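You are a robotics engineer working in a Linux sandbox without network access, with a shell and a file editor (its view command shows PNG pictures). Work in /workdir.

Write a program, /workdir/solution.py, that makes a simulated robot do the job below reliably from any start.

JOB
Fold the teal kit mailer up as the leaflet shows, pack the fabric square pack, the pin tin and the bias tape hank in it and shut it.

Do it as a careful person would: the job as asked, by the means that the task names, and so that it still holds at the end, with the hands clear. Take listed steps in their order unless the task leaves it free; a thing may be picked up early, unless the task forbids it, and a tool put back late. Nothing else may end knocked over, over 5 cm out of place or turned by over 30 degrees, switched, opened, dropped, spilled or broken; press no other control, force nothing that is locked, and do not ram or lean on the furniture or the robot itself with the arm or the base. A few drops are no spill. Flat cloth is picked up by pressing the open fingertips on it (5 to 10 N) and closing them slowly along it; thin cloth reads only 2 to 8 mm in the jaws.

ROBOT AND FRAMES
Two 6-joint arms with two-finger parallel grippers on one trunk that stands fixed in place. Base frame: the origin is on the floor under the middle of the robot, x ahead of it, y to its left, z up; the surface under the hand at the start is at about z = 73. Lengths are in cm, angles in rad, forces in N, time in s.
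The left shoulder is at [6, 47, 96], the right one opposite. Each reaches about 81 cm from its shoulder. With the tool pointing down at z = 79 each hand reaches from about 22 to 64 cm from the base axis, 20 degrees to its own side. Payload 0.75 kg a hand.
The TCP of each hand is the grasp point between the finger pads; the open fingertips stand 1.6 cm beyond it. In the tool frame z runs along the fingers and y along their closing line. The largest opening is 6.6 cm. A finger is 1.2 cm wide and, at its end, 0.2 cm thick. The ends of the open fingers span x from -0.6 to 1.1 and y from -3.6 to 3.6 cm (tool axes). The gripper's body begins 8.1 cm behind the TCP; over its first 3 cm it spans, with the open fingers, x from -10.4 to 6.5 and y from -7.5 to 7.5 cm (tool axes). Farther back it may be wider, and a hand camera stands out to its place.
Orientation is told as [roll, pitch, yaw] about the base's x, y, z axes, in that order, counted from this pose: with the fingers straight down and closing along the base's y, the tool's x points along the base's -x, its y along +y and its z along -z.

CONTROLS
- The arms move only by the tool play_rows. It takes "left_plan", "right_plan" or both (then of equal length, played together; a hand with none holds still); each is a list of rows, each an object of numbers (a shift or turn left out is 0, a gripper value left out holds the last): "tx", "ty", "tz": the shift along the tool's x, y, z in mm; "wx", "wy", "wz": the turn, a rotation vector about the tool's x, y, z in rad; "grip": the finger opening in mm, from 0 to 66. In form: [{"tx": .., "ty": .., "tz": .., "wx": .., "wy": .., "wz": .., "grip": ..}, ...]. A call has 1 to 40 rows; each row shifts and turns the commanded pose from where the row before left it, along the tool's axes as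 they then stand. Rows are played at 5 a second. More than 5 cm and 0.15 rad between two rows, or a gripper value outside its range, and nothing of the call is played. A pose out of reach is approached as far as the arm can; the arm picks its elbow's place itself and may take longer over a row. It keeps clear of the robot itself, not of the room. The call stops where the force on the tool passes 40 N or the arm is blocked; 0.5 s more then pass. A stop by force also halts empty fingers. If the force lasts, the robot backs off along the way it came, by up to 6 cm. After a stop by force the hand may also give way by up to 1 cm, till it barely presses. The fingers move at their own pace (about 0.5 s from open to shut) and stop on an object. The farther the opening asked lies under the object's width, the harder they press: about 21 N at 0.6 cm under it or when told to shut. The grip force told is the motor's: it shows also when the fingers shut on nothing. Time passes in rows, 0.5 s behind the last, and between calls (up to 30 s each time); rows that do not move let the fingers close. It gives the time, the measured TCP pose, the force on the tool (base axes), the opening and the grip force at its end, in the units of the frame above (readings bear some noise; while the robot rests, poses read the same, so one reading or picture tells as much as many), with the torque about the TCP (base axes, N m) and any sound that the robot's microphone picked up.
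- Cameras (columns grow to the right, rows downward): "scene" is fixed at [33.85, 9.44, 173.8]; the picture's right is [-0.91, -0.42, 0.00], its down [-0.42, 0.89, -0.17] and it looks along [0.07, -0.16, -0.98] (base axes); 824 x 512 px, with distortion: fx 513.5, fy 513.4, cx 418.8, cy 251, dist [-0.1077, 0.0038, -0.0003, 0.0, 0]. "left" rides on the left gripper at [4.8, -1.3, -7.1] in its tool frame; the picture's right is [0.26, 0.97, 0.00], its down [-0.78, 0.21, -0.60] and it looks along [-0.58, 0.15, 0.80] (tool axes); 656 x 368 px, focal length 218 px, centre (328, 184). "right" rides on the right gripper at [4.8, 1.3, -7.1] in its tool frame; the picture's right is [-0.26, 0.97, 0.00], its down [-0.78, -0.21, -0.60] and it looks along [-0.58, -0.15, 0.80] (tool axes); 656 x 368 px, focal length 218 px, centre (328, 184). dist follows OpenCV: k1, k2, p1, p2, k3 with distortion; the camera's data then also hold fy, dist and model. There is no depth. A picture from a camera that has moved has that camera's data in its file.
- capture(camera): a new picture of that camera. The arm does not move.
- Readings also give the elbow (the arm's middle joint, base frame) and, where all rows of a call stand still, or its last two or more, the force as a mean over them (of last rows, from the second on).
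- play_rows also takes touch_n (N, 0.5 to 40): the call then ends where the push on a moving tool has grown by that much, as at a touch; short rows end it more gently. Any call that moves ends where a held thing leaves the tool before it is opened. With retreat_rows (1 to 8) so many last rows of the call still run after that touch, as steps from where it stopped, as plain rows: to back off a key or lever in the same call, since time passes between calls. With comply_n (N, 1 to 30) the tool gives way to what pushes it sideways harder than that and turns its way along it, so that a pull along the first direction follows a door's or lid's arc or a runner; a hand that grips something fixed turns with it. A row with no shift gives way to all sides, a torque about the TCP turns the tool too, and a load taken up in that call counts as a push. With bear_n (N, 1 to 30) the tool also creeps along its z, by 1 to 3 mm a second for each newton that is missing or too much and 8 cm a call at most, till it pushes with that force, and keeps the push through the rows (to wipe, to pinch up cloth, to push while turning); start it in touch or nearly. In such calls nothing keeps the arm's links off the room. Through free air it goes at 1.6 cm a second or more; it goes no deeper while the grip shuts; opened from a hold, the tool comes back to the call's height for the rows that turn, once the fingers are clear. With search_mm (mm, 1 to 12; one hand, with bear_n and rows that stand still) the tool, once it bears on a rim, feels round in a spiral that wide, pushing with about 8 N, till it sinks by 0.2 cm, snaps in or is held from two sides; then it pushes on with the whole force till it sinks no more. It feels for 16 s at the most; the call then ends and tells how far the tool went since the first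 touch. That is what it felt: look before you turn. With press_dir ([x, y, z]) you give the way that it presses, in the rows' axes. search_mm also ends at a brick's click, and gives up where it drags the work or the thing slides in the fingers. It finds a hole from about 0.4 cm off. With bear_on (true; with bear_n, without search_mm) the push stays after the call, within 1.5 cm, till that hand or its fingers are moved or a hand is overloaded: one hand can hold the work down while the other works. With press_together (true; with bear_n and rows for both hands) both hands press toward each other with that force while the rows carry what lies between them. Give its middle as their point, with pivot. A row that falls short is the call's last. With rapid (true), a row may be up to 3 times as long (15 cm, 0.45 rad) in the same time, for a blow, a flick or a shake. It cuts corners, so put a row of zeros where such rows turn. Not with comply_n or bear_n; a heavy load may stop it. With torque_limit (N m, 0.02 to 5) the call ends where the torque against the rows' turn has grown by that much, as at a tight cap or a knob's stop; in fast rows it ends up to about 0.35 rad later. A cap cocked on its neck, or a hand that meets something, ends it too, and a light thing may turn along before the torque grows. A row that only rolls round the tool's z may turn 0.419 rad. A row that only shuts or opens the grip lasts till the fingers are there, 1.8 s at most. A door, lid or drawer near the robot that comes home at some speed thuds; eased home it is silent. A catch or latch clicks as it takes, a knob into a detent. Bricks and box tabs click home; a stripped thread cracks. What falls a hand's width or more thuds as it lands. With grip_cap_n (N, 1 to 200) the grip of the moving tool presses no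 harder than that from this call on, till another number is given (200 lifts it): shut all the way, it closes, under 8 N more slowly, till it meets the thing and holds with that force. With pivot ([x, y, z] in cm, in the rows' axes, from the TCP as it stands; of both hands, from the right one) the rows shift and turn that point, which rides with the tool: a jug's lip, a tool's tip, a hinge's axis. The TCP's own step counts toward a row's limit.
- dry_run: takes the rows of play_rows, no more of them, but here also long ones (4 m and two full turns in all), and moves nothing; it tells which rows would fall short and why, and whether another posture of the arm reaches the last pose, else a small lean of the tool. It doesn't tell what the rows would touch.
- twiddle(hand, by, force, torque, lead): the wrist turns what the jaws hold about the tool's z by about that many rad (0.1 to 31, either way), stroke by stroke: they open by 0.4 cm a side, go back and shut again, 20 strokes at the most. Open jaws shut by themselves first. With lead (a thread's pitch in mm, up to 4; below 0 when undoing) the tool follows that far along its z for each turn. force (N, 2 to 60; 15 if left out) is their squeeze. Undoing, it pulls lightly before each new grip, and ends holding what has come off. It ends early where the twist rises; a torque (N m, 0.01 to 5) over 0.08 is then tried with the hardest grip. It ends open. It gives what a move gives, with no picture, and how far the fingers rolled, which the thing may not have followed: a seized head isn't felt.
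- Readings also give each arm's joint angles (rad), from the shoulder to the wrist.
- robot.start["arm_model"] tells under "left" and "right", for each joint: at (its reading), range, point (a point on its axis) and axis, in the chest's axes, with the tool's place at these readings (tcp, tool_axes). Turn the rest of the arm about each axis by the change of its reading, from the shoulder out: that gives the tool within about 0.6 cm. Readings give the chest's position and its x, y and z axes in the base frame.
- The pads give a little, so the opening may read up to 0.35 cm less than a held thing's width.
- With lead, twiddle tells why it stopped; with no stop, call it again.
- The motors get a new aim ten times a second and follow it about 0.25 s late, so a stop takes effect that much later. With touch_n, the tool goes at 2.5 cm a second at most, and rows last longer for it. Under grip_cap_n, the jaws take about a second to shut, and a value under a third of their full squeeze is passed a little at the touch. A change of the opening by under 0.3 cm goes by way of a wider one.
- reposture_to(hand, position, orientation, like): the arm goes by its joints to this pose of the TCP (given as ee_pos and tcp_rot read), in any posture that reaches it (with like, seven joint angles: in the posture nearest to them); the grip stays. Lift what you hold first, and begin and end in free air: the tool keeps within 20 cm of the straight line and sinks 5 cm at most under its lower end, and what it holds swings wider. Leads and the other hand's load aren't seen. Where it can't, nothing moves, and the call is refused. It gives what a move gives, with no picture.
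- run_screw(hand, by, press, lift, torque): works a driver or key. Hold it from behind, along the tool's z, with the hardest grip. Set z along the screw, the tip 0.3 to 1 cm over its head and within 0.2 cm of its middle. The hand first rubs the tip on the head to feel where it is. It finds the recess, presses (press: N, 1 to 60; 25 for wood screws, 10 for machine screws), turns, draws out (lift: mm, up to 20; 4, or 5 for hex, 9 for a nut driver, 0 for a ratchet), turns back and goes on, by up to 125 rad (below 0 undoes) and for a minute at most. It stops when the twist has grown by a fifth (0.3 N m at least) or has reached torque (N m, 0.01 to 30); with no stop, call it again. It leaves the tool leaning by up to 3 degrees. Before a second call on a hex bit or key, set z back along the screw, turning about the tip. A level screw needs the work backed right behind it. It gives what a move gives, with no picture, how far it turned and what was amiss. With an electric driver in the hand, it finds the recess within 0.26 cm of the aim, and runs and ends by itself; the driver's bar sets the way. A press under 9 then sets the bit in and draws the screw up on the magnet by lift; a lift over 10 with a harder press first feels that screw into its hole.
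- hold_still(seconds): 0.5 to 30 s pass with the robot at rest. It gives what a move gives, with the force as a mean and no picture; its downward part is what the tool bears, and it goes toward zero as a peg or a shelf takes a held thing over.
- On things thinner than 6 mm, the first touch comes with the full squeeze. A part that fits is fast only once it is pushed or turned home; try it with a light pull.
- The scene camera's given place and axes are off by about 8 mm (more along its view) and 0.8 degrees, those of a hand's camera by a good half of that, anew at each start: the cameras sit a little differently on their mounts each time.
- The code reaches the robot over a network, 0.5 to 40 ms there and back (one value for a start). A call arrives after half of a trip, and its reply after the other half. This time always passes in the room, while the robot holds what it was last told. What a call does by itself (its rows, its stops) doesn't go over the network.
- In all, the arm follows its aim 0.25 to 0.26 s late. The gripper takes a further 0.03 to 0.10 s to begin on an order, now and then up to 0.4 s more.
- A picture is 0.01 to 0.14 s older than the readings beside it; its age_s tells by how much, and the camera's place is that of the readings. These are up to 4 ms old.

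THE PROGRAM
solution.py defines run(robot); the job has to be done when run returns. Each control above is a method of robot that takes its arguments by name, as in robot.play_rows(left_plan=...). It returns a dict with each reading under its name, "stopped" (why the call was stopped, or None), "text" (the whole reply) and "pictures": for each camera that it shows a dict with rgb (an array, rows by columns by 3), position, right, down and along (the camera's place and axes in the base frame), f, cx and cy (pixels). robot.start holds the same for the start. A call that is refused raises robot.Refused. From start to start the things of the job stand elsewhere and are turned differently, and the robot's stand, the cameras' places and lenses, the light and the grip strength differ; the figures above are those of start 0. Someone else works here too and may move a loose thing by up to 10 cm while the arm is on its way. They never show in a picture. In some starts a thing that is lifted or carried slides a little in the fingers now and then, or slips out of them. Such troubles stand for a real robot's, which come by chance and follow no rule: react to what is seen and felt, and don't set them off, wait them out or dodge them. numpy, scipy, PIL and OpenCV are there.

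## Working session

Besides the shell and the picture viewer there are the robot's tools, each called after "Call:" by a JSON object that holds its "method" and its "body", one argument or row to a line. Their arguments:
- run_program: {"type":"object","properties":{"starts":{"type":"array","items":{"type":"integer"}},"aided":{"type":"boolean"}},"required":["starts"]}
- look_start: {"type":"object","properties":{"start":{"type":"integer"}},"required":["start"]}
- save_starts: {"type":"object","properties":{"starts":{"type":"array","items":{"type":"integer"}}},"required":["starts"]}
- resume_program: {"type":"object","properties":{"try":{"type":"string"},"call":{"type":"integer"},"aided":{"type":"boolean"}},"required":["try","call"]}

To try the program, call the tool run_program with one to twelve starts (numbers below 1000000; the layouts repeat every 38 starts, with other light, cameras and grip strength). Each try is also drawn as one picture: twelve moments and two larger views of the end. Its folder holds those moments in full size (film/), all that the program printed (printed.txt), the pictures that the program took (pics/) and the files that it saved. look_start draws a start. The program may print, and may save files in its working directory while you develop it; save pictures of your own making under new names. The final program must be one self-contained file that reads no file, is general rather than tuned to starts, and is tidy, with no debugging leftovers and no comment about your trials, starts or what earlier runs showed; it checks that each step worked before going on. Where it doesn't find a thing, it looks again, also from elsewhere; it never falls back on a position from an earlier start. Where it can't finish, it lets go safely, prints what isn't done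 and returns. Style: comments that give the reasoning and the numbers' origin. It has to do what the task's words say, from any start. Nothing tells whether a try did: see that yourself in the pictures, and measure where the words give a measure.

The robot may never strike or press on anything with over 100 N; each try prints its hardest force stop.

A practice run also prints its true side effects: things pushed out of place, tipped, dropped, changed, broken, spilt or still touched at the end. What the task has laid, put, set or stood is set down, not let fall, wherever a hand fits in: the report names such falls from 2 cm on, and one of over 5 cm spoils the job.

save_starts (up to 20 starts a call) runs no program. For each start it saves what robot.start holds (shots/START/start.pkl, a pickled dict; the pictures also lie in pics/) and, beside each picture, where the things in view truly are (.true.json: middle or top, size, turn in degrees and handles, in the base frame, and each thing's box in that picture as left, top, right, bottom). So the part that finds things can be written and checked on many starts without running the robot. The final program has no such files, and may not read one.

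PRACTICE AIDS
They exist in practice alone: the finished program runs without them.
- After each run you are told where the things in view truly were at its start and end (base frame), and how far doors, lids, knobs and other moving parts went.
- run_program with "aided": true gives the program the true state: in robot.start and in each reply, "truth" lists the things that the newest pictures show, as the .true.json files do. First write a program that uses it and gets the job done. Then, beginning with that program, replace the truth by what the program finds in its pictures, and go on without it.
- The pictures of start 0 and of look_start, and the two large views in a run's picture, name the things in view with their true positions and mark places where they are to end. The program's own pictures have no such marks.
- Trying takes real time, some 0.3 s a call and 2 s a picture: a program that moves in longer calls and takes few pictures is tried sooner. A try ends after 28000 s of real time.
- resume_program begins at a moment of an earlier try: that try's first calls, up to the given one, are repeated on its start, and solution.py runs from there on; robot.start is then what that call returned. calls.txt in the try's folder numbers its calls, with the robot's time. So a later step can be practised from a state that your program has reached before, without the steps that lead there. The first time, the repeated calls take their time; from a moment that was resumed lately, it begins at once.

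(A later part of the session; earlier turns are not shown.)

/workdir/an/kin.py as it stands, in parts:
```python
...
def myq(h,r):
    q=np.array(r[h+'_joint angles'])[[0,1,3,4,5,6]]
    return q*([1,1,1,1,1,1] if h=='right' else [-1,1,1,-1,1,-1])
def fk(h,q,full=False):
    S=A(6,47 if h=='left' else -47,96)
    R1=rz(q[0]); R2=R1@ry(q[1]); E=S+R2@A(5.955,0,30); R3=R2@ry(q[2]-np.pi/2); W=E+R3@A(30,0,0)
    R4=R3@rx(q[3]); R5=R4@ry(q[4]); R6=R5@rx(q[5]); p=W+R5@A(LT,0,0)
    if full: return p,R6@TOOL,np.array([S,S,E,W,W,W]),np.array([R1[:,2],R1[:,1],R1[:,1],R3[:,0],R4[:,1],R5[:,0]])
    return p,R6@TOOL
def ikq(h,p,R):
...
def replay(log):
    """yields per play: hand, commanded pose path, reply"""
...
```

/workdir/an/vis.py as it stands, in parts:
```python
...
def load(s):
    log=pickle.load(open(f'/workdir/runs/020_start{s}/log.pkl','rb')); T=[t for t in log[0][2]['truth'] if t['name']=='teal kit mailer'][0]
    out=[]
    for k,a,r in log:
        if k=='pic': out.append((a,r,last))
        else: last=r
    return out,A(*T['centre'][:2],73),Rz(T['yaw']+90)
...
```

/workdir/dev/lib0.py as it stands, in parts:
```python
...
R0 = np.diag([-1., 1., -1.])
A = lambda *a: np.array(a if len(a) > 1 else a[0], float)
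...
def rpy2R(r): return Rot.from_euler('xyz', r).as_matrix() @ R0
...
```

View /workdir/start0/pics/000_scene.png

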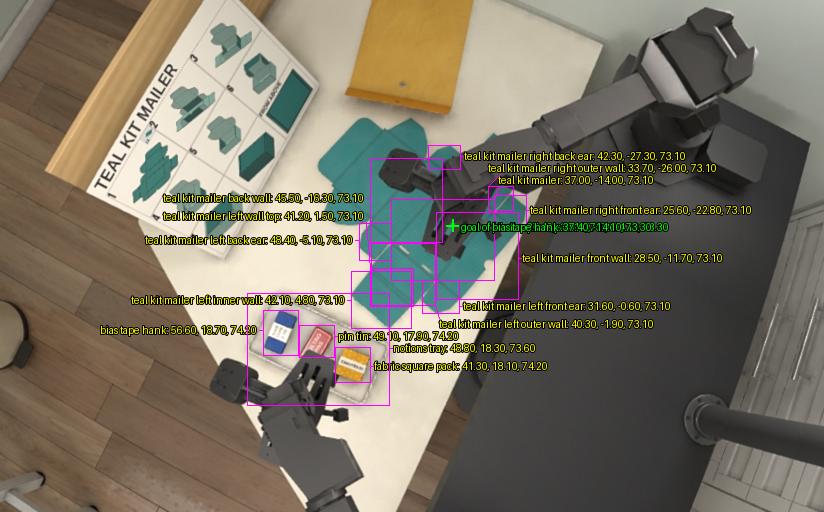

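View /workdir/tmp/mosaic.png

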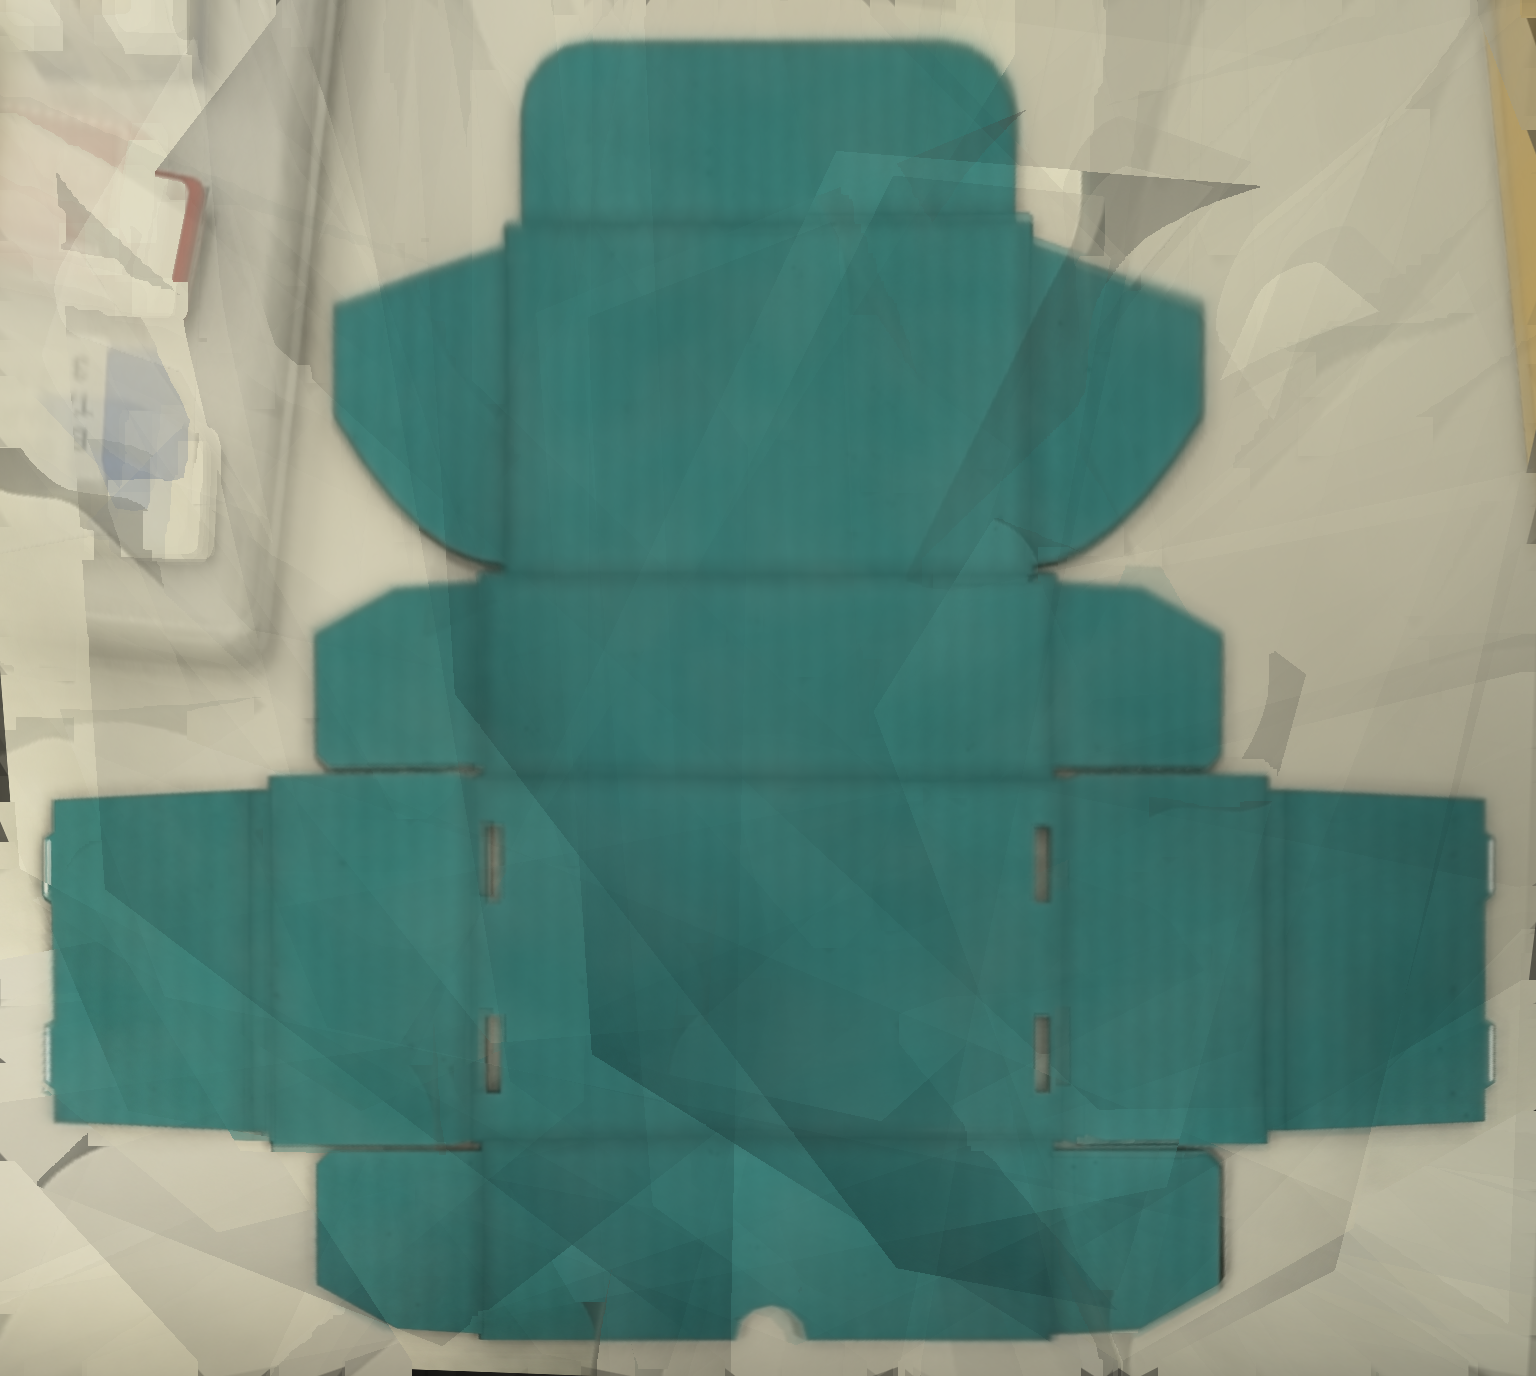

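```bash
cd /workdir/an; python lay.py; cat ../shots/0/pics/000_scene.true.json | head -c 5000; cat half.json; cat fr3.py
```

```text
 0 (37.0, -14.0, -15.0) tray [ 49.  18. -89.] | flat -12 | flap -6 | up -6 
 1 (29.2, -19.2, -5.0) tray [42.  9.  1.] | flat None | flap -21 | up -21 
 2 (31.8, -23.8, -16.0) tray [41. 13. -4.] | flat -23 | flap -17 | up -17 
 3 (29.4, -20.9, 15.0) tray [ 39.  17. 103.] | flat -15 | flap -9 | up -9 
 4 (29.0, -16.6, -16.0) tray [47.  8. 58.] | flat -19 | flap -19 | up -12 
 5 (31.8, -16.3, -13.0) tray [  52.   11. -109.] | flat -14 | flap -11 | up -8 
 6 (26.8, -5.5, -4.0) tray [ 43.  24. 172.] | flat None | flap -6 | up -6 
 7 (38.2, -17.0, -15.0) tray [  54.   14. -164.] | flat -15 | flap -15 | up 0 
 8 (32.2, -17.1, 10.0) tray [ 50.  11. -96.] | flat -17 | flap -11 | up -11 
 9 (26.6, -24.0, 17.0) tray [  46.    7. -143.] | flat -22 | flap -22 | up -9 
10 (26.9, -12.0, -5.0) tray [ 36.  23. -31.] | flat -14 | flap -8 | up -8 
11 (28.8, -15.6, 13.0) tray [ 48.  12. -86.] | flat -19 | flap -13 | up -13 
12 (38.2, -12.3, -12.0) tray [ 49.  23. 117.] | flat -7 | flap -4 | up -1 
13 (31.9, -18.2, -6.0) tray [  48.   15. -152.] | flat -14 | flap -14 | up 1 
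14 (38.6, -18.4, 1.0) tray [ 57.  10. 106.] | flat -14 | flap -14 | up 1 
15 (39.4, -20.1, 5.0) tray [  54.   11. -169.] | flat -17 | flap -17 | up 1 
16 (33.5, -4.7, 3.0) tray [54. 17. 87.] | flat -4 | flap -4 | up 0 
17 (33.5, -10.6, -16.0) tray [52. 26. 38.] | flat -2 | flap -2 | up 0 
18 (32.2, -9.1, -2.0) tray [  52.   23. -103.] | flat -4 | flap 1 | up 1 
19 (28.0, -14.3, -6.0) tray [  48.   10. -116.] | flat -16 | flap -15 | up -10 
20 (27.7, -15.2, -10.0) tray [ 41.  20. -96.] | flat -9 | flap -3 | up -3 
21 (26.5, -5.3, 12.0) tray [47. 23. 43.] | flat -6 | flap -6 | up 1 
22 (31.7, -7.5, -20.0) tray [52. 20. 76.] | flat -2 | flap -2 | up 0 
23 (27.0, -15.4, 2.0) tray [49. 18. 43.] | flat -10 | flap -10 | up 1 
24 (31.9, -24.2, 18.0) tray [  39.   13. -133.] | flat -17 | flap -15 | up -11 
25 (32.8, -15.3, 13.0) tray [41. 15. 89.] | flat -14 | flap -8 | up -8 
26 (29.1, -23.5, -23.0) tray [ 39.  10. 101.] | flat -22 | flap -16 | up -16 
27 (29.3, -9.2, -2.0) tray [37. 23. 98.] | flat -8 | flap -2 | up -2 
28 (29.2, -15.3, 28.0) tray [  47.   22. -130.] | flat -6 | flap -6 | up 1 
29 (33.6, -18.4, -5.0) tray [41. 18. 11.] | flat -19 | flap -13 | up -13 
30 (32.0, -27.4, -22.0) tray [ 45.   2. -95.] | flat -26 | flap -20 | up -20 
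31 (38.9, -23.2, 1.0) tray [ 43.  10. 105.] | flat -23 | flap -17 | up -17 
32 (26.8, -14.7, 17.0) tray [ 37.  17. 177.] | flat None | flap -13 | up -13 
33 (32.3, -17.3, -1.0) tray [ 49.  11. -97.] | flat -17 | flap -11 | up -11 
34 (36.7, -13.9, -3.0) tray [39. 24. 21.] | flat -14 | flap -8 | up -8 
35 (33.0, -15.5, 30.0) tray [ 40.  18. -87.] | flat -12 | flap -6 | up -6 
36 (32.3, -18.3, 12.0) tray [50. 12. -9.] | flat -15 | flap -15 | up 1 
37 (27.7, -20.2, 13.0) tray [ 36.  14. -35.] | flat None | flap -18 | up -18 
{"time_s": 0.0, "things": [{"name": "teal kit mailer", "centre": [37.0, -14.0, 73.1], "size": [18.6, 11.3, 0.3], "yaw": -105.0, "tilt": 0, "foot_top_z": [73.0, 73.3], "box": [391, 199, 494, 280]}, {"name": "fabric square pack", "centre": [41.3, 18.1, 74.2], "size": [5.1, 5.1, 1.7], "yaw": -85.0, "tilt": 0, "foot_top_z": [73.4, 75.1], "box": [335, 347, 370, 382]}, {"name": "teal kit mailer inside", "top": [37.4, -14.1, 73.3], "size": [14.2, 8.6], "yaw": -105.0}, {"name": "pin tin", "centre": [49.1, 17.9, 74.2], "size": [6.6, 4.0, 1.6], "yaw": -94.0, "tilt": 0, "foot_top_z": [73.4, 75.0], "box": [299, 325, 334, 357]}, {"name": "bias tape hank", "centre": [56.6, 18.7, 74.2], "size": [7.8, 3.8, 1.6], "yaw": -86.0, "tilt": 0, "foot_top_z": [73.4, 75.0], "box": [263, 310, 298, 355]}, {"name": "notions tray", "centre": [48.8, 18.3, 73.6], "size": [12.5, 25.0, 1.2], "yaw": -89.0, "tilt": 0, "foot_top_z": [73.0, 74.2], "box": [247, 293, 389, 405]}, {"name": "teal kit mailer front wall", "centre": [28.5, -11.7, 73.1], "moves": "turns", "axis": [0.26, 0.96, 0.0], "pivot": [31.5, -12.5, 73.1], "now": 0.0, "shut_open": [90.0, 0.0], "box": [436, 212, 518, 299]}, {"name": "teal kit mailer left front ear", "centre": [31.6, -0.6, 73.1], "handles": [[32.5, 1.2, 73.1]], "moves":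 "turns", "axis": [0.96, -0.26, 0.0], "pivot": [30.8, -3.0, 73.1], "now": -0.0, "shut_open": [90.0, 0.0], "box": [422, 280, 459, 313]}, {"name": "teal kit mailer left outer wall", "centre": [40.3, -1.9, 73.1], "moves": "turns", "axis": [0.96, -0.26, 0.0], "pivot": [39.4, -5.0, 73.1], "now": -0.0, "shut_open": [90.0, 0.0], "box": [371, 243, 435, 305]}, {"name": "teal kit mailer left wall top", "centre": [41.2, 1.5, 73.1], "moves": "turns", "axis": [0.96, -0.26, 0.0], "pivot": [41.1, 1.1, 73.1], "now": 0.0, "shut_open": [90.0, 0.0], "box": [370, 268, 413, 306]}, {"name": "teal kit mailer back wall", "centre": [45.5, -16.3, 73.1], "moves": "turns", "axis": [-0.26, -0.96, 0.0], "pivot": [42.4, -15.4, 73.1], "now": -0.0, "shut_open": [90.0, 0.0], "box": [370, 158, 442, 242]}, {"name": "teal kit mailer left back ear", "centre": [48.4, -5.1, 73.1], "handles": [[48.5, -3.2, 73.1]], "moves": "turns", "axis": [0.96, -0.26, 0.0], "pivot": [47.9, -7.6, 73.1], "now": 0.0, "shut_open": [90.0, 0.0], "box": [359, 223, 391, 260]}, {"name": "teal kit mailer left inner wall", "centre": [42.1, 4.8, 73.1], "handles": [[42.7, 7.0, 73.1]], "moves": "turns", "axis": [0.96, -0.26, 0.0], "pivot": [41.3, 1.8, 73.1], "now": 0.0, "shut_open": [90.0, 0.0], "box": [351, 271, 411, 328]}, {"name": "teal kit mailer right front ear", "centre": [25.6, -22.8, 73.1], "handles": [[25.5, -24.7, 73.1]], "moves": "turns", "axis": [-0.96, 0.26, 0.0], "pivot": [26.1, -20.3, 73.1], "now": -0.0, "shut_open": [90.0, 0.0], "box": [494, 195, 526, 230]}, {"name": "teal kit mailer right outer wall", "centre": [33.7, -26.0, 73.1], "moves": "turns", "axis": [-0.96, 0.26, 0.0], "pivot": [34.5, -23.0, 73.1], "now": -0.0, "shut_open": [90.0, 0.0], "box": [488, 186, 513, 210]}, {"name": "teal kit mailer right back ear", "centre":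 [42.3, -27.3, 73.1], "handles": [[41.4, -29.1, 73.1]], "moves": "turns", "axis": [-0.96, 0.26, 0.0], "pivot": [43.2, -25.0, 73.1], "now": 0.0, "shut_open": [90.0, 0.0], "box": [428, 145, 460, 169]}]}[[[-11.85, 1.2], [-11.85, 8.9]], [[-11.65, 9.2], [-11.52, 11.65], [-10.17, 14.13], [-6.4, 14.13]], [[-5.77, 14.3], [-5.77, 15.6]], [[-5.35, 15.8], [-5.02, 22.37], [-4.1, 22.37]], [[-1.8, 22.37], [1.8, 22.37]], [[4.1, 22.37], [5.02, 22.37], [5.35, 15.8]], [[5.77, 15.6], [5.77, 14.3]], [[6.4, 14.13], [10.2, 14.13], [11.6, 11.7]], [[13.4, 10.7], [14.4, 11.7], [15.6, 12.65], [17, 13.57], [20.5, 13.57], [22.35, 8.4]], [[23.3, 7.75], [26.5, 7.75]], [[28.75, 5.5], [28.75, 0]]]from kin import *
from scipy.optimize import least_squares
np.set_printoptions(precision=2)
def grav(h,q):
    p,R,P,Ax=fk(h,q,True); g=A(0,0,-1); E,W=P[2],P[3]; out=np.zeros((6,4))
    for j in range(6):
        m=lambda v: Ax[j]@np.cross(v,g)/30
        out[j]=[m(E-P[j]) if j<2 else 0, m(W-E) if j<3 else 0, m(R[:,2]*10), m(R[:,0]*10)]
    return out
S=[]
for h0 in ('right','left'):
  for s in (16,18,12):
    log=pickle.load(open(f'/workdir/runs/020_start{s}/log.pkl','rb')); D=[]
    st=log[0][2]; p0,Rs=A(st[h0+'_ee_pos']),rpy2R(st[h0+'_tcp_rot']); dR=R0@Rs.T
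    for h,path,r,bad in replay(log):
        if h==h0:
            path=[(p0+A(0,0,1)+dR@(p-p0),dR@R) for p,R in path]
            Q=np.array([ikq(h,*x) for x in path]); _,_,P,Ax=fk(h,Q[-1],True); p=path[-1][0]
            J=np.vstack([np.cross(Ax,p-P).T,Ax.T])
            D.append((np.diff(Q,axis=0)*1000,(myq(h,r)-Q[-1])*1000,grav(h,Q[-1]),np.linalg.inv(J)[:,:3]*1000,J))
    S.append(D); print(h0,s,(myq(h0,st)-ikq(h0,p0,R0))*1000)
def f(x,full=False):
    res=[]; m=np.r_[x[0],x[1],1,x[2]]; c=x[3:9]; d0=x[9:15]; d1=x[15:21]; pos=[]
    for k,D in enumerate(S):
        e=np.zeros(6); y=x[21+6*k:27+6*k]
        for i,(dQ,err,G,Ji,J) in enumerate(D):
            t=G@m*c; d=(d0+d1*abs(t))*np.r_[1+y[3:],1,1,1]
            for dq in dQ: e=np.clip(e-dq,-d,d)
            if i: res.append(e+t+Ji@y[:3]-err); pos.append(J[:3]@res[-1]/1000)
    if full: return np.array(res),np.array(pos)
    return np.r_[np.ravel(res),x[21:]*2,x[:21]*.05]
o=least_squares(f,np.r_[1,1,0,10*np.ones(6),5*np.ones(6),np.zeros(42)]); x=o.x
print('m',x[:3],'c',x[3:9],'d0',x[9:15],'d1',x[15:21]); print(x[21:].reshape(6,6)); r,p=f(x,True); print(r.std(0),p.std(0))
np.set_printoptions(precision=0); print(np.hstack([r[:24],[d[0].sum(0) for d in S[0][1:25]]]))
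```

View /workdir/tmp/top0.png

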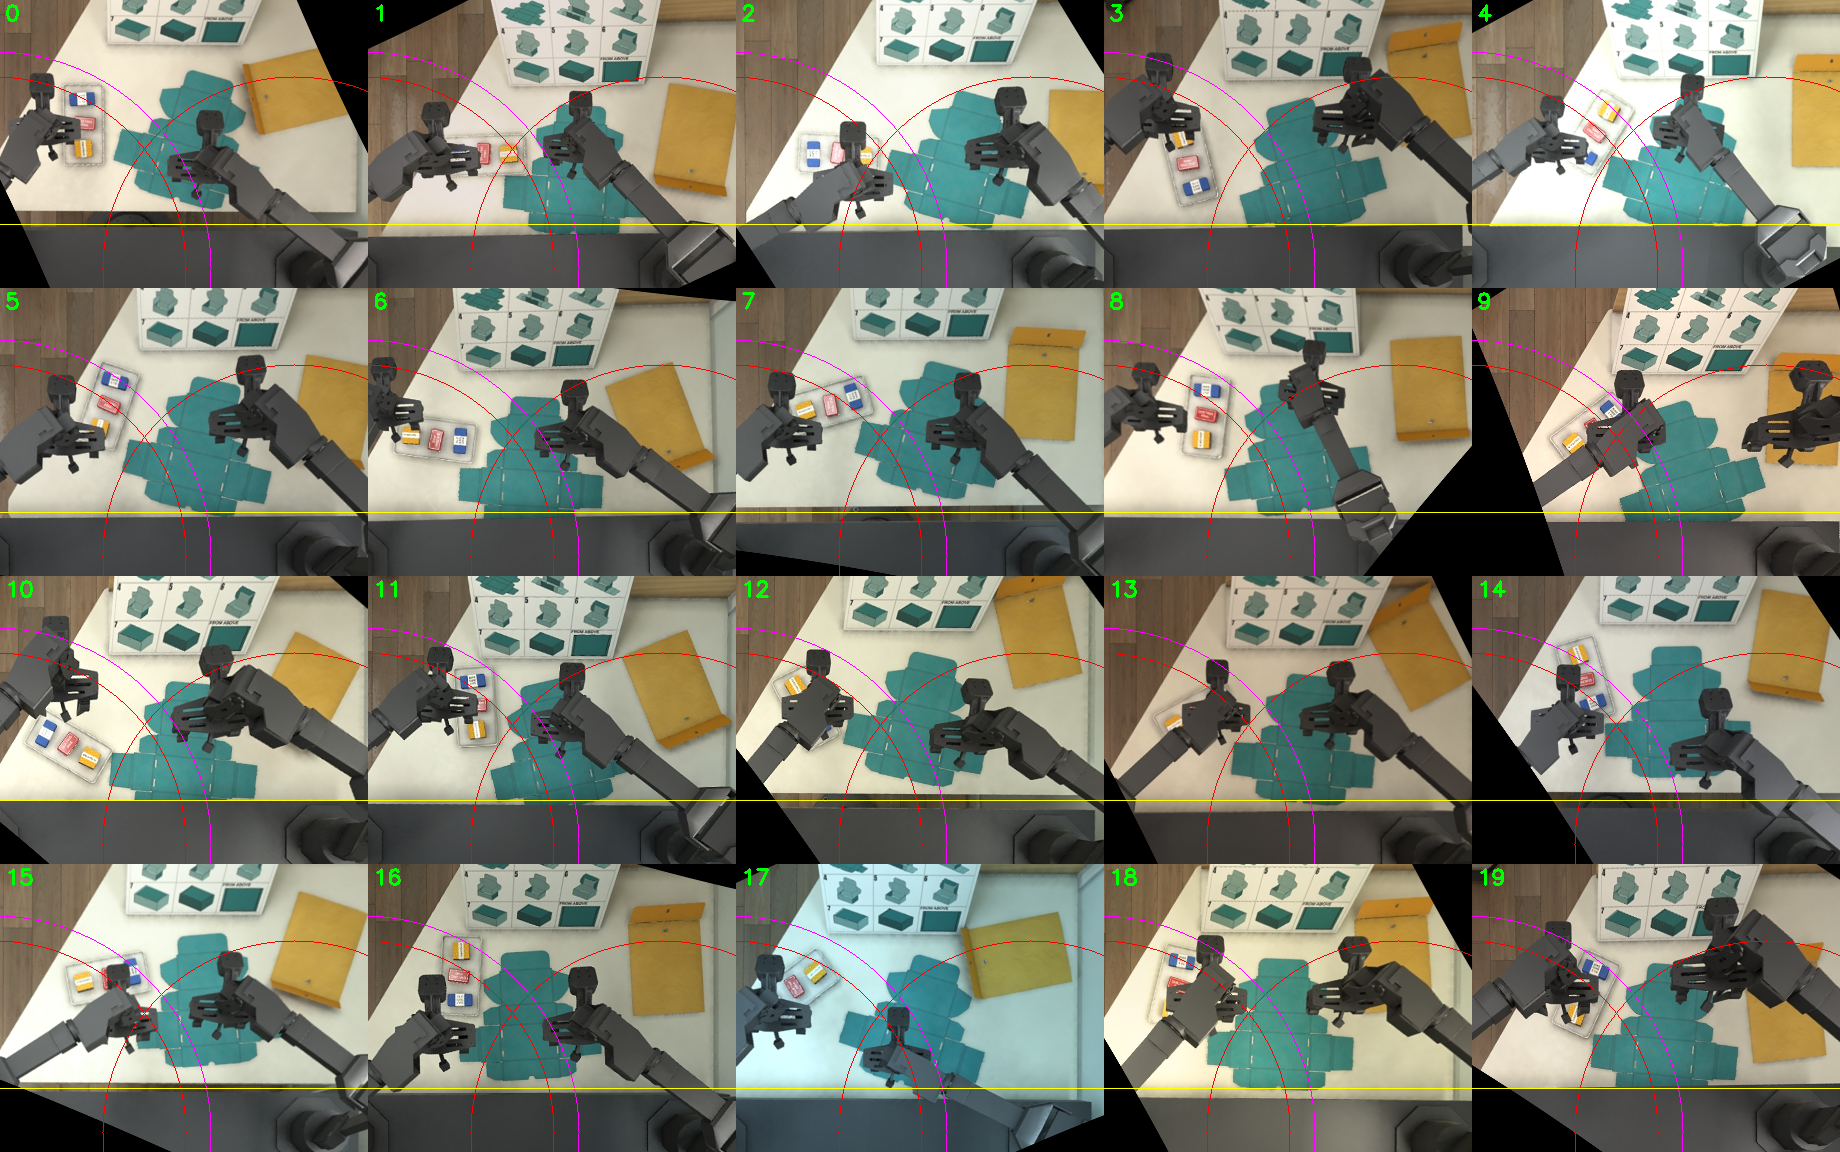

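```bash
cd /workdir; python - <<'E'
import json,pickle,numpy as np
zs=set(); cams=[]
for i in range(38):
    T=json.load(open(f'shots/{i}/pics/000_scene.true.json'))['things']
    for t in T:
        if t['name']=='teal kit mailer': zs.add((tuple(t['foot_top_z']),tuple(t['size'])))
    s=pickle.load(open(f'shots/{i}/start.pkl','rb')); c=s['pictures']
    if i<6: print(np.round(c['scene']['position']),np.round(c['scene']['f']),c['left']['f'],c['left']['cx'],list(c['left'].keys()), s['left_ee_pos'],s['right_ee_pos'])
print(zs); print(list(s.keys())); print(set(t['name'] for t in T))
E
head -12 runs/017_start16/calls.txt | cut -c1-150; grep -v "^ *TRUTH" runs/017_start16/printed.txt | cut -c1-200 | tail -32; ls runs/019_start16/pics runs/018_start16/pics | grep png
```

```text
[ 34.   9. 174.] 514.0 217.9 328.0 ['position', 'right', 'down', 'along', 'f', 'cx', 'cy', 'age_s', 'rgb'] [42.59, 24.65, 96.19] [34.07, -9.03, 99.33]
[ 22. -19. 175.] 507.0 217.9 328.0 ['position', 'right', 'down', 'along', 'f', 'cx', 'cy', 'age_s', 'rgb'] [34.27, 8.35, 98.52] [36.7, -19.79, 97.1]
[ 25.   1. 176.] 462.0 217.9 328.0 ['position', 'right', 'down', 'along', 'f', 'cx', 'cy', 'age_s', 'rgb'] [28.41, 5.53, 104.98] [34.47, -23.55, 104.78]
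[  9.  -1. 172.] 516.0 217.9 328.0 ['position', 'right', 'down', 'along', 'f', 'cx', 'cy', 'age_s', 'rgb'] [38.0, 17.31, 98.0] [35.85, -21.32, 99.4]
[  9. -27. 207.] 642.0 217.9 328.0 ['position', 'right', 'down', 'along', 'f', 'cx', 'cy', 'age_s', 'rgb'] [34.11, 9.07, 96.52] [35.17, -22.6, 106.27]
[ 17.  -3. 174.] 514.0 217.9 328.0 ['position', 'right', 'down', 'along', 'f', 'cx', 'cy', 'age_s', 'rgb'] [32.31, 14.36, 101.16] [35.41, -22.06, 102.21]
{((73.0, 73.3), (18.6, 11.3, 0.3))}
['stopped', 'text', 't', 'left_ee_pos', 'left_tcp_rot', 'left_ft_force', 'left_moment', 'left_grip_width', 'left_finger_force', 'left_joint angles', 'left_elbow', 'right_ee_pos', 'right_tcp_rot', 'right_ft_force', 'right_moment', 'right_grip_width', 'right_finger_force', 'right_joint angles', 'right_elbow', 'chest position', 'chest axes', 'pictures', 'arm_model']
{'teal kit mailer left lid wing', 'teal kit mailer right back ear', 'teal kit mailer inside', 'teal kit mailer right outer wall', 'teal kit mailer lid', 'teal kit mailer left outer wall', 'teal kit mailer front wall', 'pin tin', 'fabric square pack', 'teal kit mailer left inner wall', 'notions tray', 'teal kit mailer back wall', 'teal kit mailer', 'bias tape hank', 'teal kit mailer left back ear', 'teal kit mailer left wall top'}
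1 3.2 s play_rows
2 4.5 s play_rows
3 6.3 s play_rows
4 6.3 s capture
5 7.2 s play_rows
6 8.0 s play_rows
7 9.1 s play_rows
8 9.2 s capture
9 11.3 s play_rows
10 11.3 s capture
11 12.3 s play_rows
12 13.2 s play_rows
3.2 l [ 8.   7.5 12. ] err [-0.02  0.31  0.09] rot [ 0.  0. -0.] F [-7.09  9.88  1.9 ] g 0.01 |B [0.  0.  0.1] 3 0| 
3.2 r [  8.  -15.3  10. ] err [0.39 0.55 0.49] rot [ 1. -1. -0.] F [1.02 0.45 4.9 ] g 6.62 |B [0.  0.  0.1] 3 0| 
4.5 l [8.  7.5 2. ] err [ 0.36 -0.23  0.44] rot [-0. -0.  0.] F [ 0.28 -0.42  3.3 ] g 0.01 |B [0.  0.  0.1] 3 0| 
6.3 l [ 8.   7.5 -1.6] err [ 0.6  -0.66  2.15] rot [-1. -0.  0.] F [-7.51  9.51 18.4 ] g 0.01 |B [ 0.3 -0.4  0.2] 3 0| 
----- 48
7.2 r [  8.  -15.7   4. ] err [-0.06  0.24  0.2 ] rot [0. 0. 0.] F [-6.47 -3.17  4.4 ] g 6.62 |B [ 0.3 -0.4  0.2] 3 0| 
8.0 r [  8.  -15.7   1.5] err [-0.12  0.24  0.22] rot [ 0.  0. -0.] F [-6.36 -2.87  4.6 ] g 6.62 |B [ 0.3 -0.5  0.2] 3 0| 
9.1 r [  8.  -15.7  -0.3] err [-0.16  0.23  0.58] rot [ 1.  0. -0.] F [-9.76 -4.7  11.6 ] g 6.57 |B [ 0.3 -0.5  0.2] 3 0| 
11.3 r [  8.4 -13.2   0.5] err [ 0.52 -1.39 -0.15] rot [-0.  0. -2.] F [-9.61 -9.41  4.5 ] g 6.62 |B [ 0.5 -0.6  0.2] 4 0| 
12.3 r [  8.5  -13.14   1.43] err [ 0.41 -1.45 -0.98] rot [-0.  1. -2.] F [-1.21 -5.84 -6.  ] g 6.62 |B [ 0.5 -0.6  0.2] 4 0| RBE=2 
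13.2 r [  8.5  -12.96   2.14] err [ 0.45 -1.55 -1.03] rot [-1.  1. -2.] F [ 0.83 -7.05 -6.4 ] g 6.62 |B [ 0.5 -0.6  0.2] 4 0| RBE=9 
14.3 r [  8.5  -12.49   3.11] err [ 0.52 -1.82 -1.14] rot [-1.  1. -2.] F [-0.37 -8.89 -5.3 ] g 6.62 |B [ 0.6 -0.6  0.2] 4 0| RBE=18 
15.5 r [  8.5  -11.81   3.92] err [ 0.71 -2.08 -1.01] rot [-1.  1. -2.] F [ -3.67 -12.73  -1.  ] g 6.62 |B [ 0.7 -0.7  0.2] 5 0| RBE=30 
16.6 r [  8.5  -10.95   4.51] err [ 0.89 -1.79 -0.22] rot [-0.  1. -2.] F [ -7.14 -12.04   5.4 ] g 6.62 |B [ 0.7 -0.7  0.2] 5 0| RBE=49 
18.4 r [  8. -16.   7.] err [ 0.02  0.52 -0.39] rot [ 0.  1. -0.] F [ 8.03  4.19 -5.3 ] g 6.62 |B [ 0.7 -0.7  0.2] 5 0| RBE=21 
----- 25
25.3 r [  8.  -15.7   4. ] err [-0.12  0.21  0.23] rot [ 1.  0. -0.] F [-8.31 -3.77  1.5 ] g 6.62 |B [ 0.8 -0.7  0.2] 5 0| RBE=21 
26.0 r [  8.  -15.7   1.5] err [0.08 0.21 0.23] rot [ 0.  1. -0.] F [-7.82 -4.    3.8 ] g 6.62 |B [ 0.8 -0.7  0.2] 5 0| RBE=21 
27.4 r [  8.  -15.7  -0.3] err [0.15 0.28 0.43] rot [ 1.  0. -0.] F [-4.4  -3.67  8.8 ] g 6.62 |B [ 0.8 -0.7  0.2] 5 0| RBE=21 
29.6 r [  8.4 -13.2   0.5] err [ 0.11 -0.21  0.2 ] rot [ 0.  0. -0.] F [-8.29 -7.18  2.7 ] g 6.62 |B [ 0.8 -0.7  0.2] 5 0| RBE=26 
30.5 r [  8.5  -13.14   1.43] err [-0.39 -0.33 -0.73] rot [-0.  1. -0.] F [-3.14 -2.54 -4.6 ] g 6.62 |B [ 0.8 -0.7  0.2] 5 0| RBE=26 
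31.5 r [  8.5  -12.96   2.14] err [-0.45 -0.38 -0.91] rot [-0.  1. -0.] F [-1.32 -2.33 -6.6 ] g 6.62 |B [ 0.8 -0.8  0.2] 5 0| RBE=31 
32.6 r [  8.5  -12.49   3.11] err [-0.42 -0.35 -0.98] rot [-0.  1. -0.] F [-0.11 -2.1  -6.7 ] g 6.62 |B [ 0.8 -0.8  0.2] 5 0| RBE=41 
33.7 r [  8.5  -11.81   3.92] err [-0.4  -0.57 -1.08] rot [-0.  1. -0.] F [-1.38 -1.43 -7.3 ] g 6.62 |B [ 0.8 -0.8  0.2] 5 0| RBE=50 
34.9 r [  8.5  -10.95   4.51] err [-0.38 -0.48 -1.02] rot [-0.  1. -0.] F [-0.9  -1.96 -6.9 ] g 6.62 |B [ 0.8 -0.8  0.2] 5 0| RBE=64 
36.6 r [  8. -16.   7.] err [-0.05  0.24 -0.37] rot [ 0.  1. -0.] F [10.03  5.98 -4.  ] g 6.62 |B [ 0.8 -0.8  0.2] 5 0| RBE=30 
041_right.png
055_right.png
062_right.png
072_right.png
074_right.png
110_right.png
113_scene.png
115_scene.png
117_scene.png
119_scene.png
121_scene.png
```

```bash
cd /workdir; python tmp/mont.py 017 - 3 0.8 0 12
```

```text
/workdir/runs/017_start16 11
```

View /workdir/tmp/a.png

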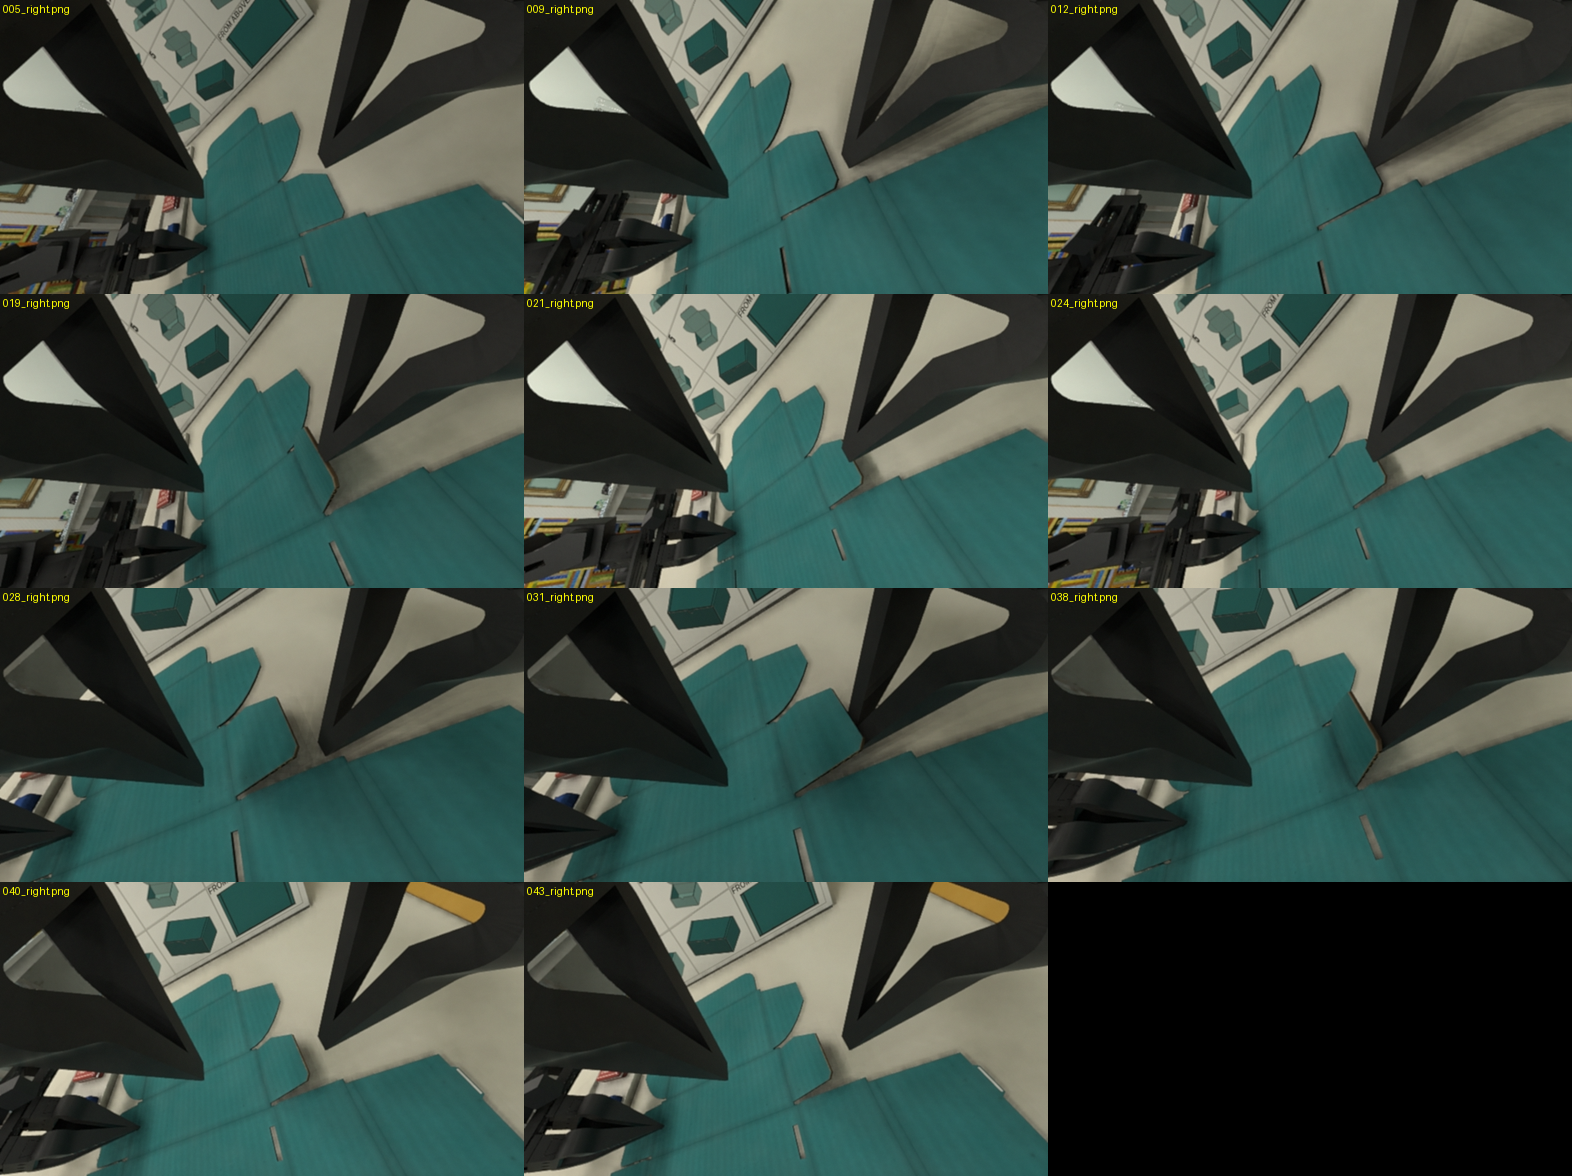

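```bash
cd /workdir; python tmp/mont.py 018 - 3 0.8 0 6; cp tmp/a.png tmp/b.png
```

```text
/workdir/runs/018_start16 4
```

View /workdir/tmp/b.png

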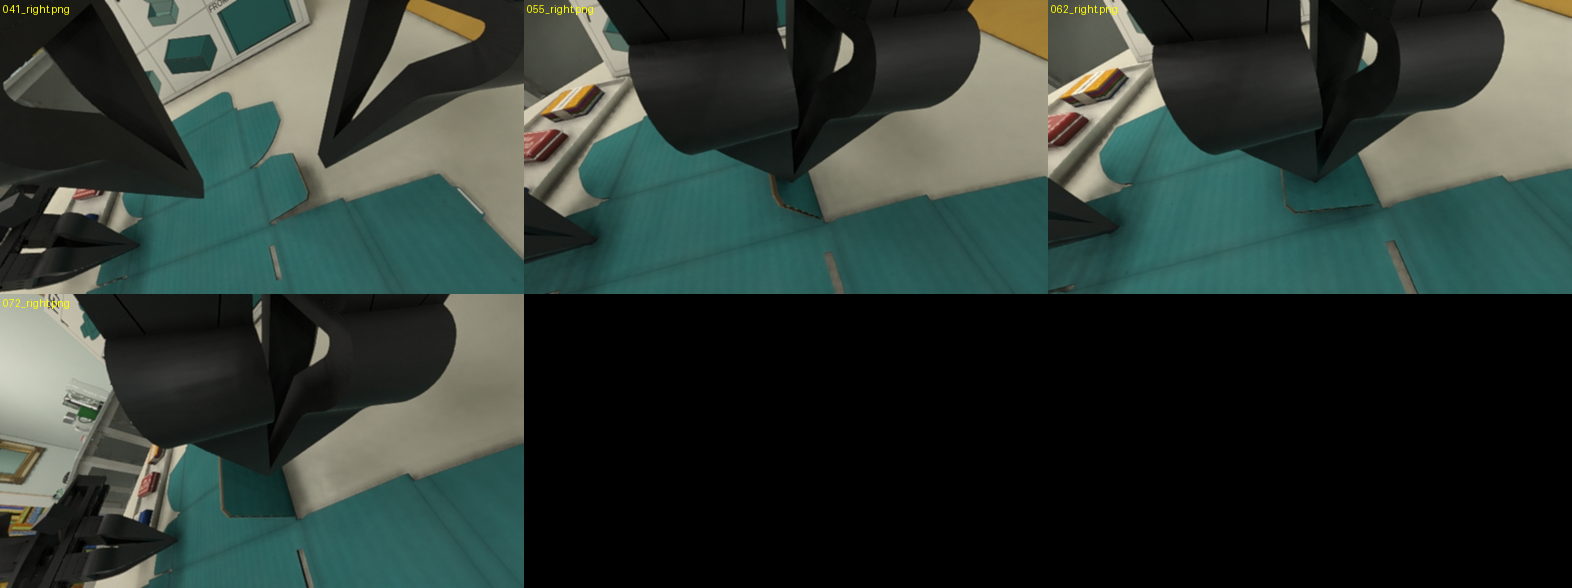

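```bash
cd /workdir/an; cat > stiff.py <<'E'
from kin import *
from scipy.optimize import least_squares
np.set_printoptions(precision=3)
def grav(h,q):
    p,R,P,Ax=fk(h,q,True); g=A(0,0,-1); E,W=P[2],P[3]; out=np.zeros((6,4))
    for j in range(6):
        m=lambda v: Ax[j]@np.cross(v,g)/30
        out[j]=[m(E-P[j]) if j<2 else 0, m(W-E) if j<3 else 0, m(R[:,2]*10), m(R[:,0]*10)]
    return out
S=[]
for h0 in ('right','left'):
  for s in (16,18,12):
    log=pickle.load(open(f'/workdir/runs/020_start{s}/log.pkl','rb')); D=[]
    st=log[0][2]; p0,Rs=A(st[h0+'_ee_pos']),rpy2R(st[h0+'_tcp_rot']); dR=R0@Rs.T
    for h,path,r,bad in replay(log):
        if h==h0:
            if bad: break
            p,R=path[-1]; p,R=p0+A(0,0,1)+dR@(p-p0),dR@R
            q=myq(h,r); pm,_,P,Ax=fk(h,q,True); J=np.vstack([np.cross(Ax,pm-P).T,Ax.T])
            w=np.r_[r[h+'_ft_force'],A(r[h+'_moment'])*100]
            D.append((q-ikq(h,p,R),grav(h,q),np.linalg.inv(J),J.T@w,J))
    S.append(D)
def f(x,full=False):
    res=[];pos=[]; m=np.r_[x[0],x[1],1,x[2]]
    for k,D in enumerate(S):
        y=x[15+6*k:21+6*k]
        for err,G,Ji,tau,J in D:
            res.append((G@m*x[3:9]+tau*x[9:15]/100+Ji@(y*[1,1,1,.01,.01,.01])*1000)-err*1000); pos.append(J[:3]@res[-1]/1000)
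    if full: return np.array(res),np.array(pos)
    return np.r_[np.ravel(res),x[15:]*.5,x[:15]*.01]
o=least_squares(f,np.r_[1,1,0,10*np.ones(6),np.ones(6),np.zeros(36)],loss='soft_l1'); x=o.x
print('m',x[:3],'c',x[3:9],'mrad/Nm',x[9:15]); print(x[15:].reshape(6,6)); r,p=f(x,True); print(r.std(0),p.std(0))
for D in S: print(len(D),np.percentile(abs(np.array([d[3] for d in D])),75,axis=0)/100)
print([ (j['range']) for j in (log[0][2]['arm_model']['right']['joints'] if 'joints' in log[0][2]['arm_model']['right'] else [])], [ (j['range']) for j in (log[0][2]['arm_model']['left']['joints'] if 'joints' in log[0][2]['arm_model']['right'] else [])])
print(log[5][2]['text'] if log[5][0]=='play' else log[6][2]['text'])
E
python stiff.py
```

```text
m [-0.102  0.373 -0.122] c [-0.    50.751  9.259 28.051 15.23  10.825] mrad/Nm [ 2.349  2.172  3.121 -2.693 -0.905 53.437]
[[-0.032  0.002 -0.182 -0.186  0.189  0.519]
 [ 0.051  0.095 -0.032  0.111  0.14   0.661]
 [ 0.047  0.2   -0.017  0.264  0.087  0.367]
 [-0.07   0.188 -0.666  0.928  0.733  0.006]
 [-0.008 -0.059 -0.325  0.234  0.112 -0.509]
 [ 0.234 -0.009 -0.095 -0.119 -0.338  0.096]]
[ 4.787 12.136  6.241  5.583  5.34   6.357] [0.234 0.245 0.658]
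43 [0.691 1.296 3.436 0.31  2.159 0.127]
43 [0.743 0.903 3.212 0.297 1.963 0.125]
43 [0.663 1.038 3.31  0.377 2.252 0.126]
44 [0.96  1.437 3.28  0.236 2.523 0.118]
44 [1.148 1.301 3.321 0.29  2.532 0.094]
44 [0.963 1.702 3.712 0.24  2.836 0.084]
[] []
t: 6.0
left_ee_pos: [30.31, 27.94, 99.64]
left_tcp_rot: [0.0, 0.0, -0.007]
left_ft_force: [4.5, -4.4, 1.5]
left_moment: [-0.01, 0.08, -0.07]
left_grip_width: 6.63
left_finger_force: 0.1
left_joint angles: [0.665, -0.14, 0.0, 1.944, 0.0, 1.339, 0.658]
left_elbow: [7.16, 45.88, 126.33]
right_ee_pos: [41.13, -28.9, 79.98]
right_tcp_rot: [-0.225, -0.143, 1.583]
right_ft_force: [-2.3, -0.5, 3.8]
right_moment: [-0.1, 0.11, -0.07]
right_grip_width: 6.59
right_finger_force: 0.0
right_joint angles: [0.461, 0.328, 0.0, 2.128, 0.068, 0.422, -1.166]
right_elbow: [19.57, -40.41, 122.44]
right joints allow a turn about the tool's z of: [4.189, -1.92]
chest position: [0.01, -0.02, 96.01]
chest axes: [[1.0, 0.0, 0.0], [0.0, 1.0, 0.0], [0.0, 0.0, 1.0]]
```

```bash
cd /workdir/an; cat > stiff2.py <<'E'
exec(open('stiff.py').read().split('def f(')[0])
X=[]
for h0 in ('right','left'):
  for s in (16,18,12):
    log=pickle.load(open(f'/workdir/runs/020_start{s}/log.pkl','rb'))
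    st=log[0][2]; p0,Rs=A(st[h0+'_ee_pos']),rpy2R(st[h0+'_tcp_rot']); dR=R0@Rs.T
    for h,path,r,bad in replay(log):
        if h==h0:
            if bad: break
            p,R=path[-1]; p,R=p0+A(0,0,1)+dR@(p-p0),dR@R
            q=myq(h,r); pm,_,P,Ax=fk(h,q,True); J=np.vstack([np.cross(Ax,pm-P).T,Ax.T]); Jw=np.cross(Ax,P[3]-P).T
            F=A(r[h+'_ft_force']); M=A(r[h+'_moment'])
            e=(q-ikq(h,p,R))*1000-grav(h,q)@[1.81,1.28,1,-.15]*[0,8.4,5.7,28.6,15.9,25.7]
            X.append((e,J,Jw,F,M,q))
for name,fn in (('tcpF',lambda J,Jw,F,M:J[:3].T@F/100),('wristF',lambda J,Jw,F,M:Jw.T@F/100),('M',lambda J,Jw,F,M:J[3:].T@M)):
    T=np.array([fn(*x[1:5]) for x in X]); E=np.array([x[0] for x in X])
    print(name,[round(np.corrcoef(T[:,j],E[:,j])[0,1],2) for j in range(6)],(T*E).sum(0)/((T*T).sum(0)+1e-9),T.std(0))
# force as damped least squares of the joint torques
from scipy.optimize import least_squares
def f(x,mode):
    res=[]
    for e,J,Jw,F,M,q in X:
        tau=e*x[:6]; Jm=J*A(.01,.01,.01,1,1,1)[:,None]
        if mode==0: w=np.linalg.solve(Jm[:3]@Jm[:3].T+np.eye(3)*x[6]**2,Jm[:3]@tau); res.append(w-F)
        else: w=np.linalg.solve(Jm@Jm.T+np.eye(6)*x[6]**2,Jm@tau); res.append(np.r_[w[:3]-F,(w[3:]-M)*10])
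    return np.ravel(res)
for mode in (0,1):
    o=least_squares(f,np.r_[.1*np.ones(6),.05],args=(mode,)); print(mode,o.x,f(o.x,mode).reshape(len(X),-1).std(0),np.std([x[3] for x in X],0))
print(log[0][2]['arm_model']['right']); print([j for j in log[0][2]['arm_model']['left']])
E
python stiff2.py | cut -c1-1500
```

```text
tcpF [np.float64(0.33), np.float64(-0.02), np.float64(0.75), np.float64(-0.11), np.float64(-0.3), np.float64(0.04)] [ 2.179  1.307  2.477 -2.791 -0.879  0.   ] [0.785 1.078 2.886 0.239 2.051 0.   ]
wristF [np.float64(0.64), np.float64(0.92), np.float64(0.74), np.float64(nan), np.float64(nan), np.float64(nan)] [8.165 6.861 6.566 0.    0.    0.   ] [0.406 1.767 1.046 0.    0.    0.   ]
M [np.float64(-0.36), np.float64(0.35), np.float64(-0.5), np.float64(0.18), np.float64(0.38), np.float64(0.51)] [-18.999  45.422 -53.294  15.023  21.614  55.525] [0.096 0.103 0.103 0.075 0.103 0.093]
0 [ 0.033  0.133  0.135  0.045 -0.057  0.1   -0.   ] [4.588 6.474 2.478] [6.889 8.851 3.162]
1 [ 0.022  0.076  0.019 -0.002 -0.005  0.003  0.102] [5.597 7.405 1.875 2.552 2.796 1.624] [6.889 8.851 3.162]
{'at': [0.92398, 0.37141, 0.0, 1.2891, 0.00017, 1.50465, 0.91717], 'range': [[-3.05433, 3.05433], [-1.81514, 1.22173], [0.0, 0.0], [0.03491, 3.10669], [-3.05433, 3.05433], [-1.8326, 2.19911], [-3.05433, 3.05433]], 'point': [[6.0, -47.0, -4.81], [6.0, -47.0, 0.0], [6.0, -47.0, 0.0], [15.91, -33.88, 25.79], [27.91, -17.99, 24.0], [33.92, -10.04, 23.1], [33.76, -10.24, 12.63]], 'axis': [[0.0, 0.0, 1.0], [-0.798, 0.6027, 0.0], [0.0, 0.0, 0.0], [-0.798, 0.6027, 0.0], [0.6003, 0.7948, -0.0896], [-0.798, 0.6027, 0.0002], [-0.0144, -0.0187, -0.9997]], 'slides': [False, False, False, False, False, False, False], 'tcp': [33.64, -10.41, 3.14], 'tool_axes': [[-0.9999, -0.0058, 0.0137], [-0.006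, 0.9998, -0.0186], [-0.0136, -0.0187, -0.9997]]}
['at', 'range', 'point', 'axis', 'slides', 'tcp', 'tool_axes']
numpy/lib/_function_base_impl.py:3065: RuntimeWarning: invalid value encountered in divide
  c /= stddev[:, None]
numpy/lib/_function_base_impl.py:3066: RuntimeWarning: invalid value encountered in divide
  c /= stddev[None, :]
```

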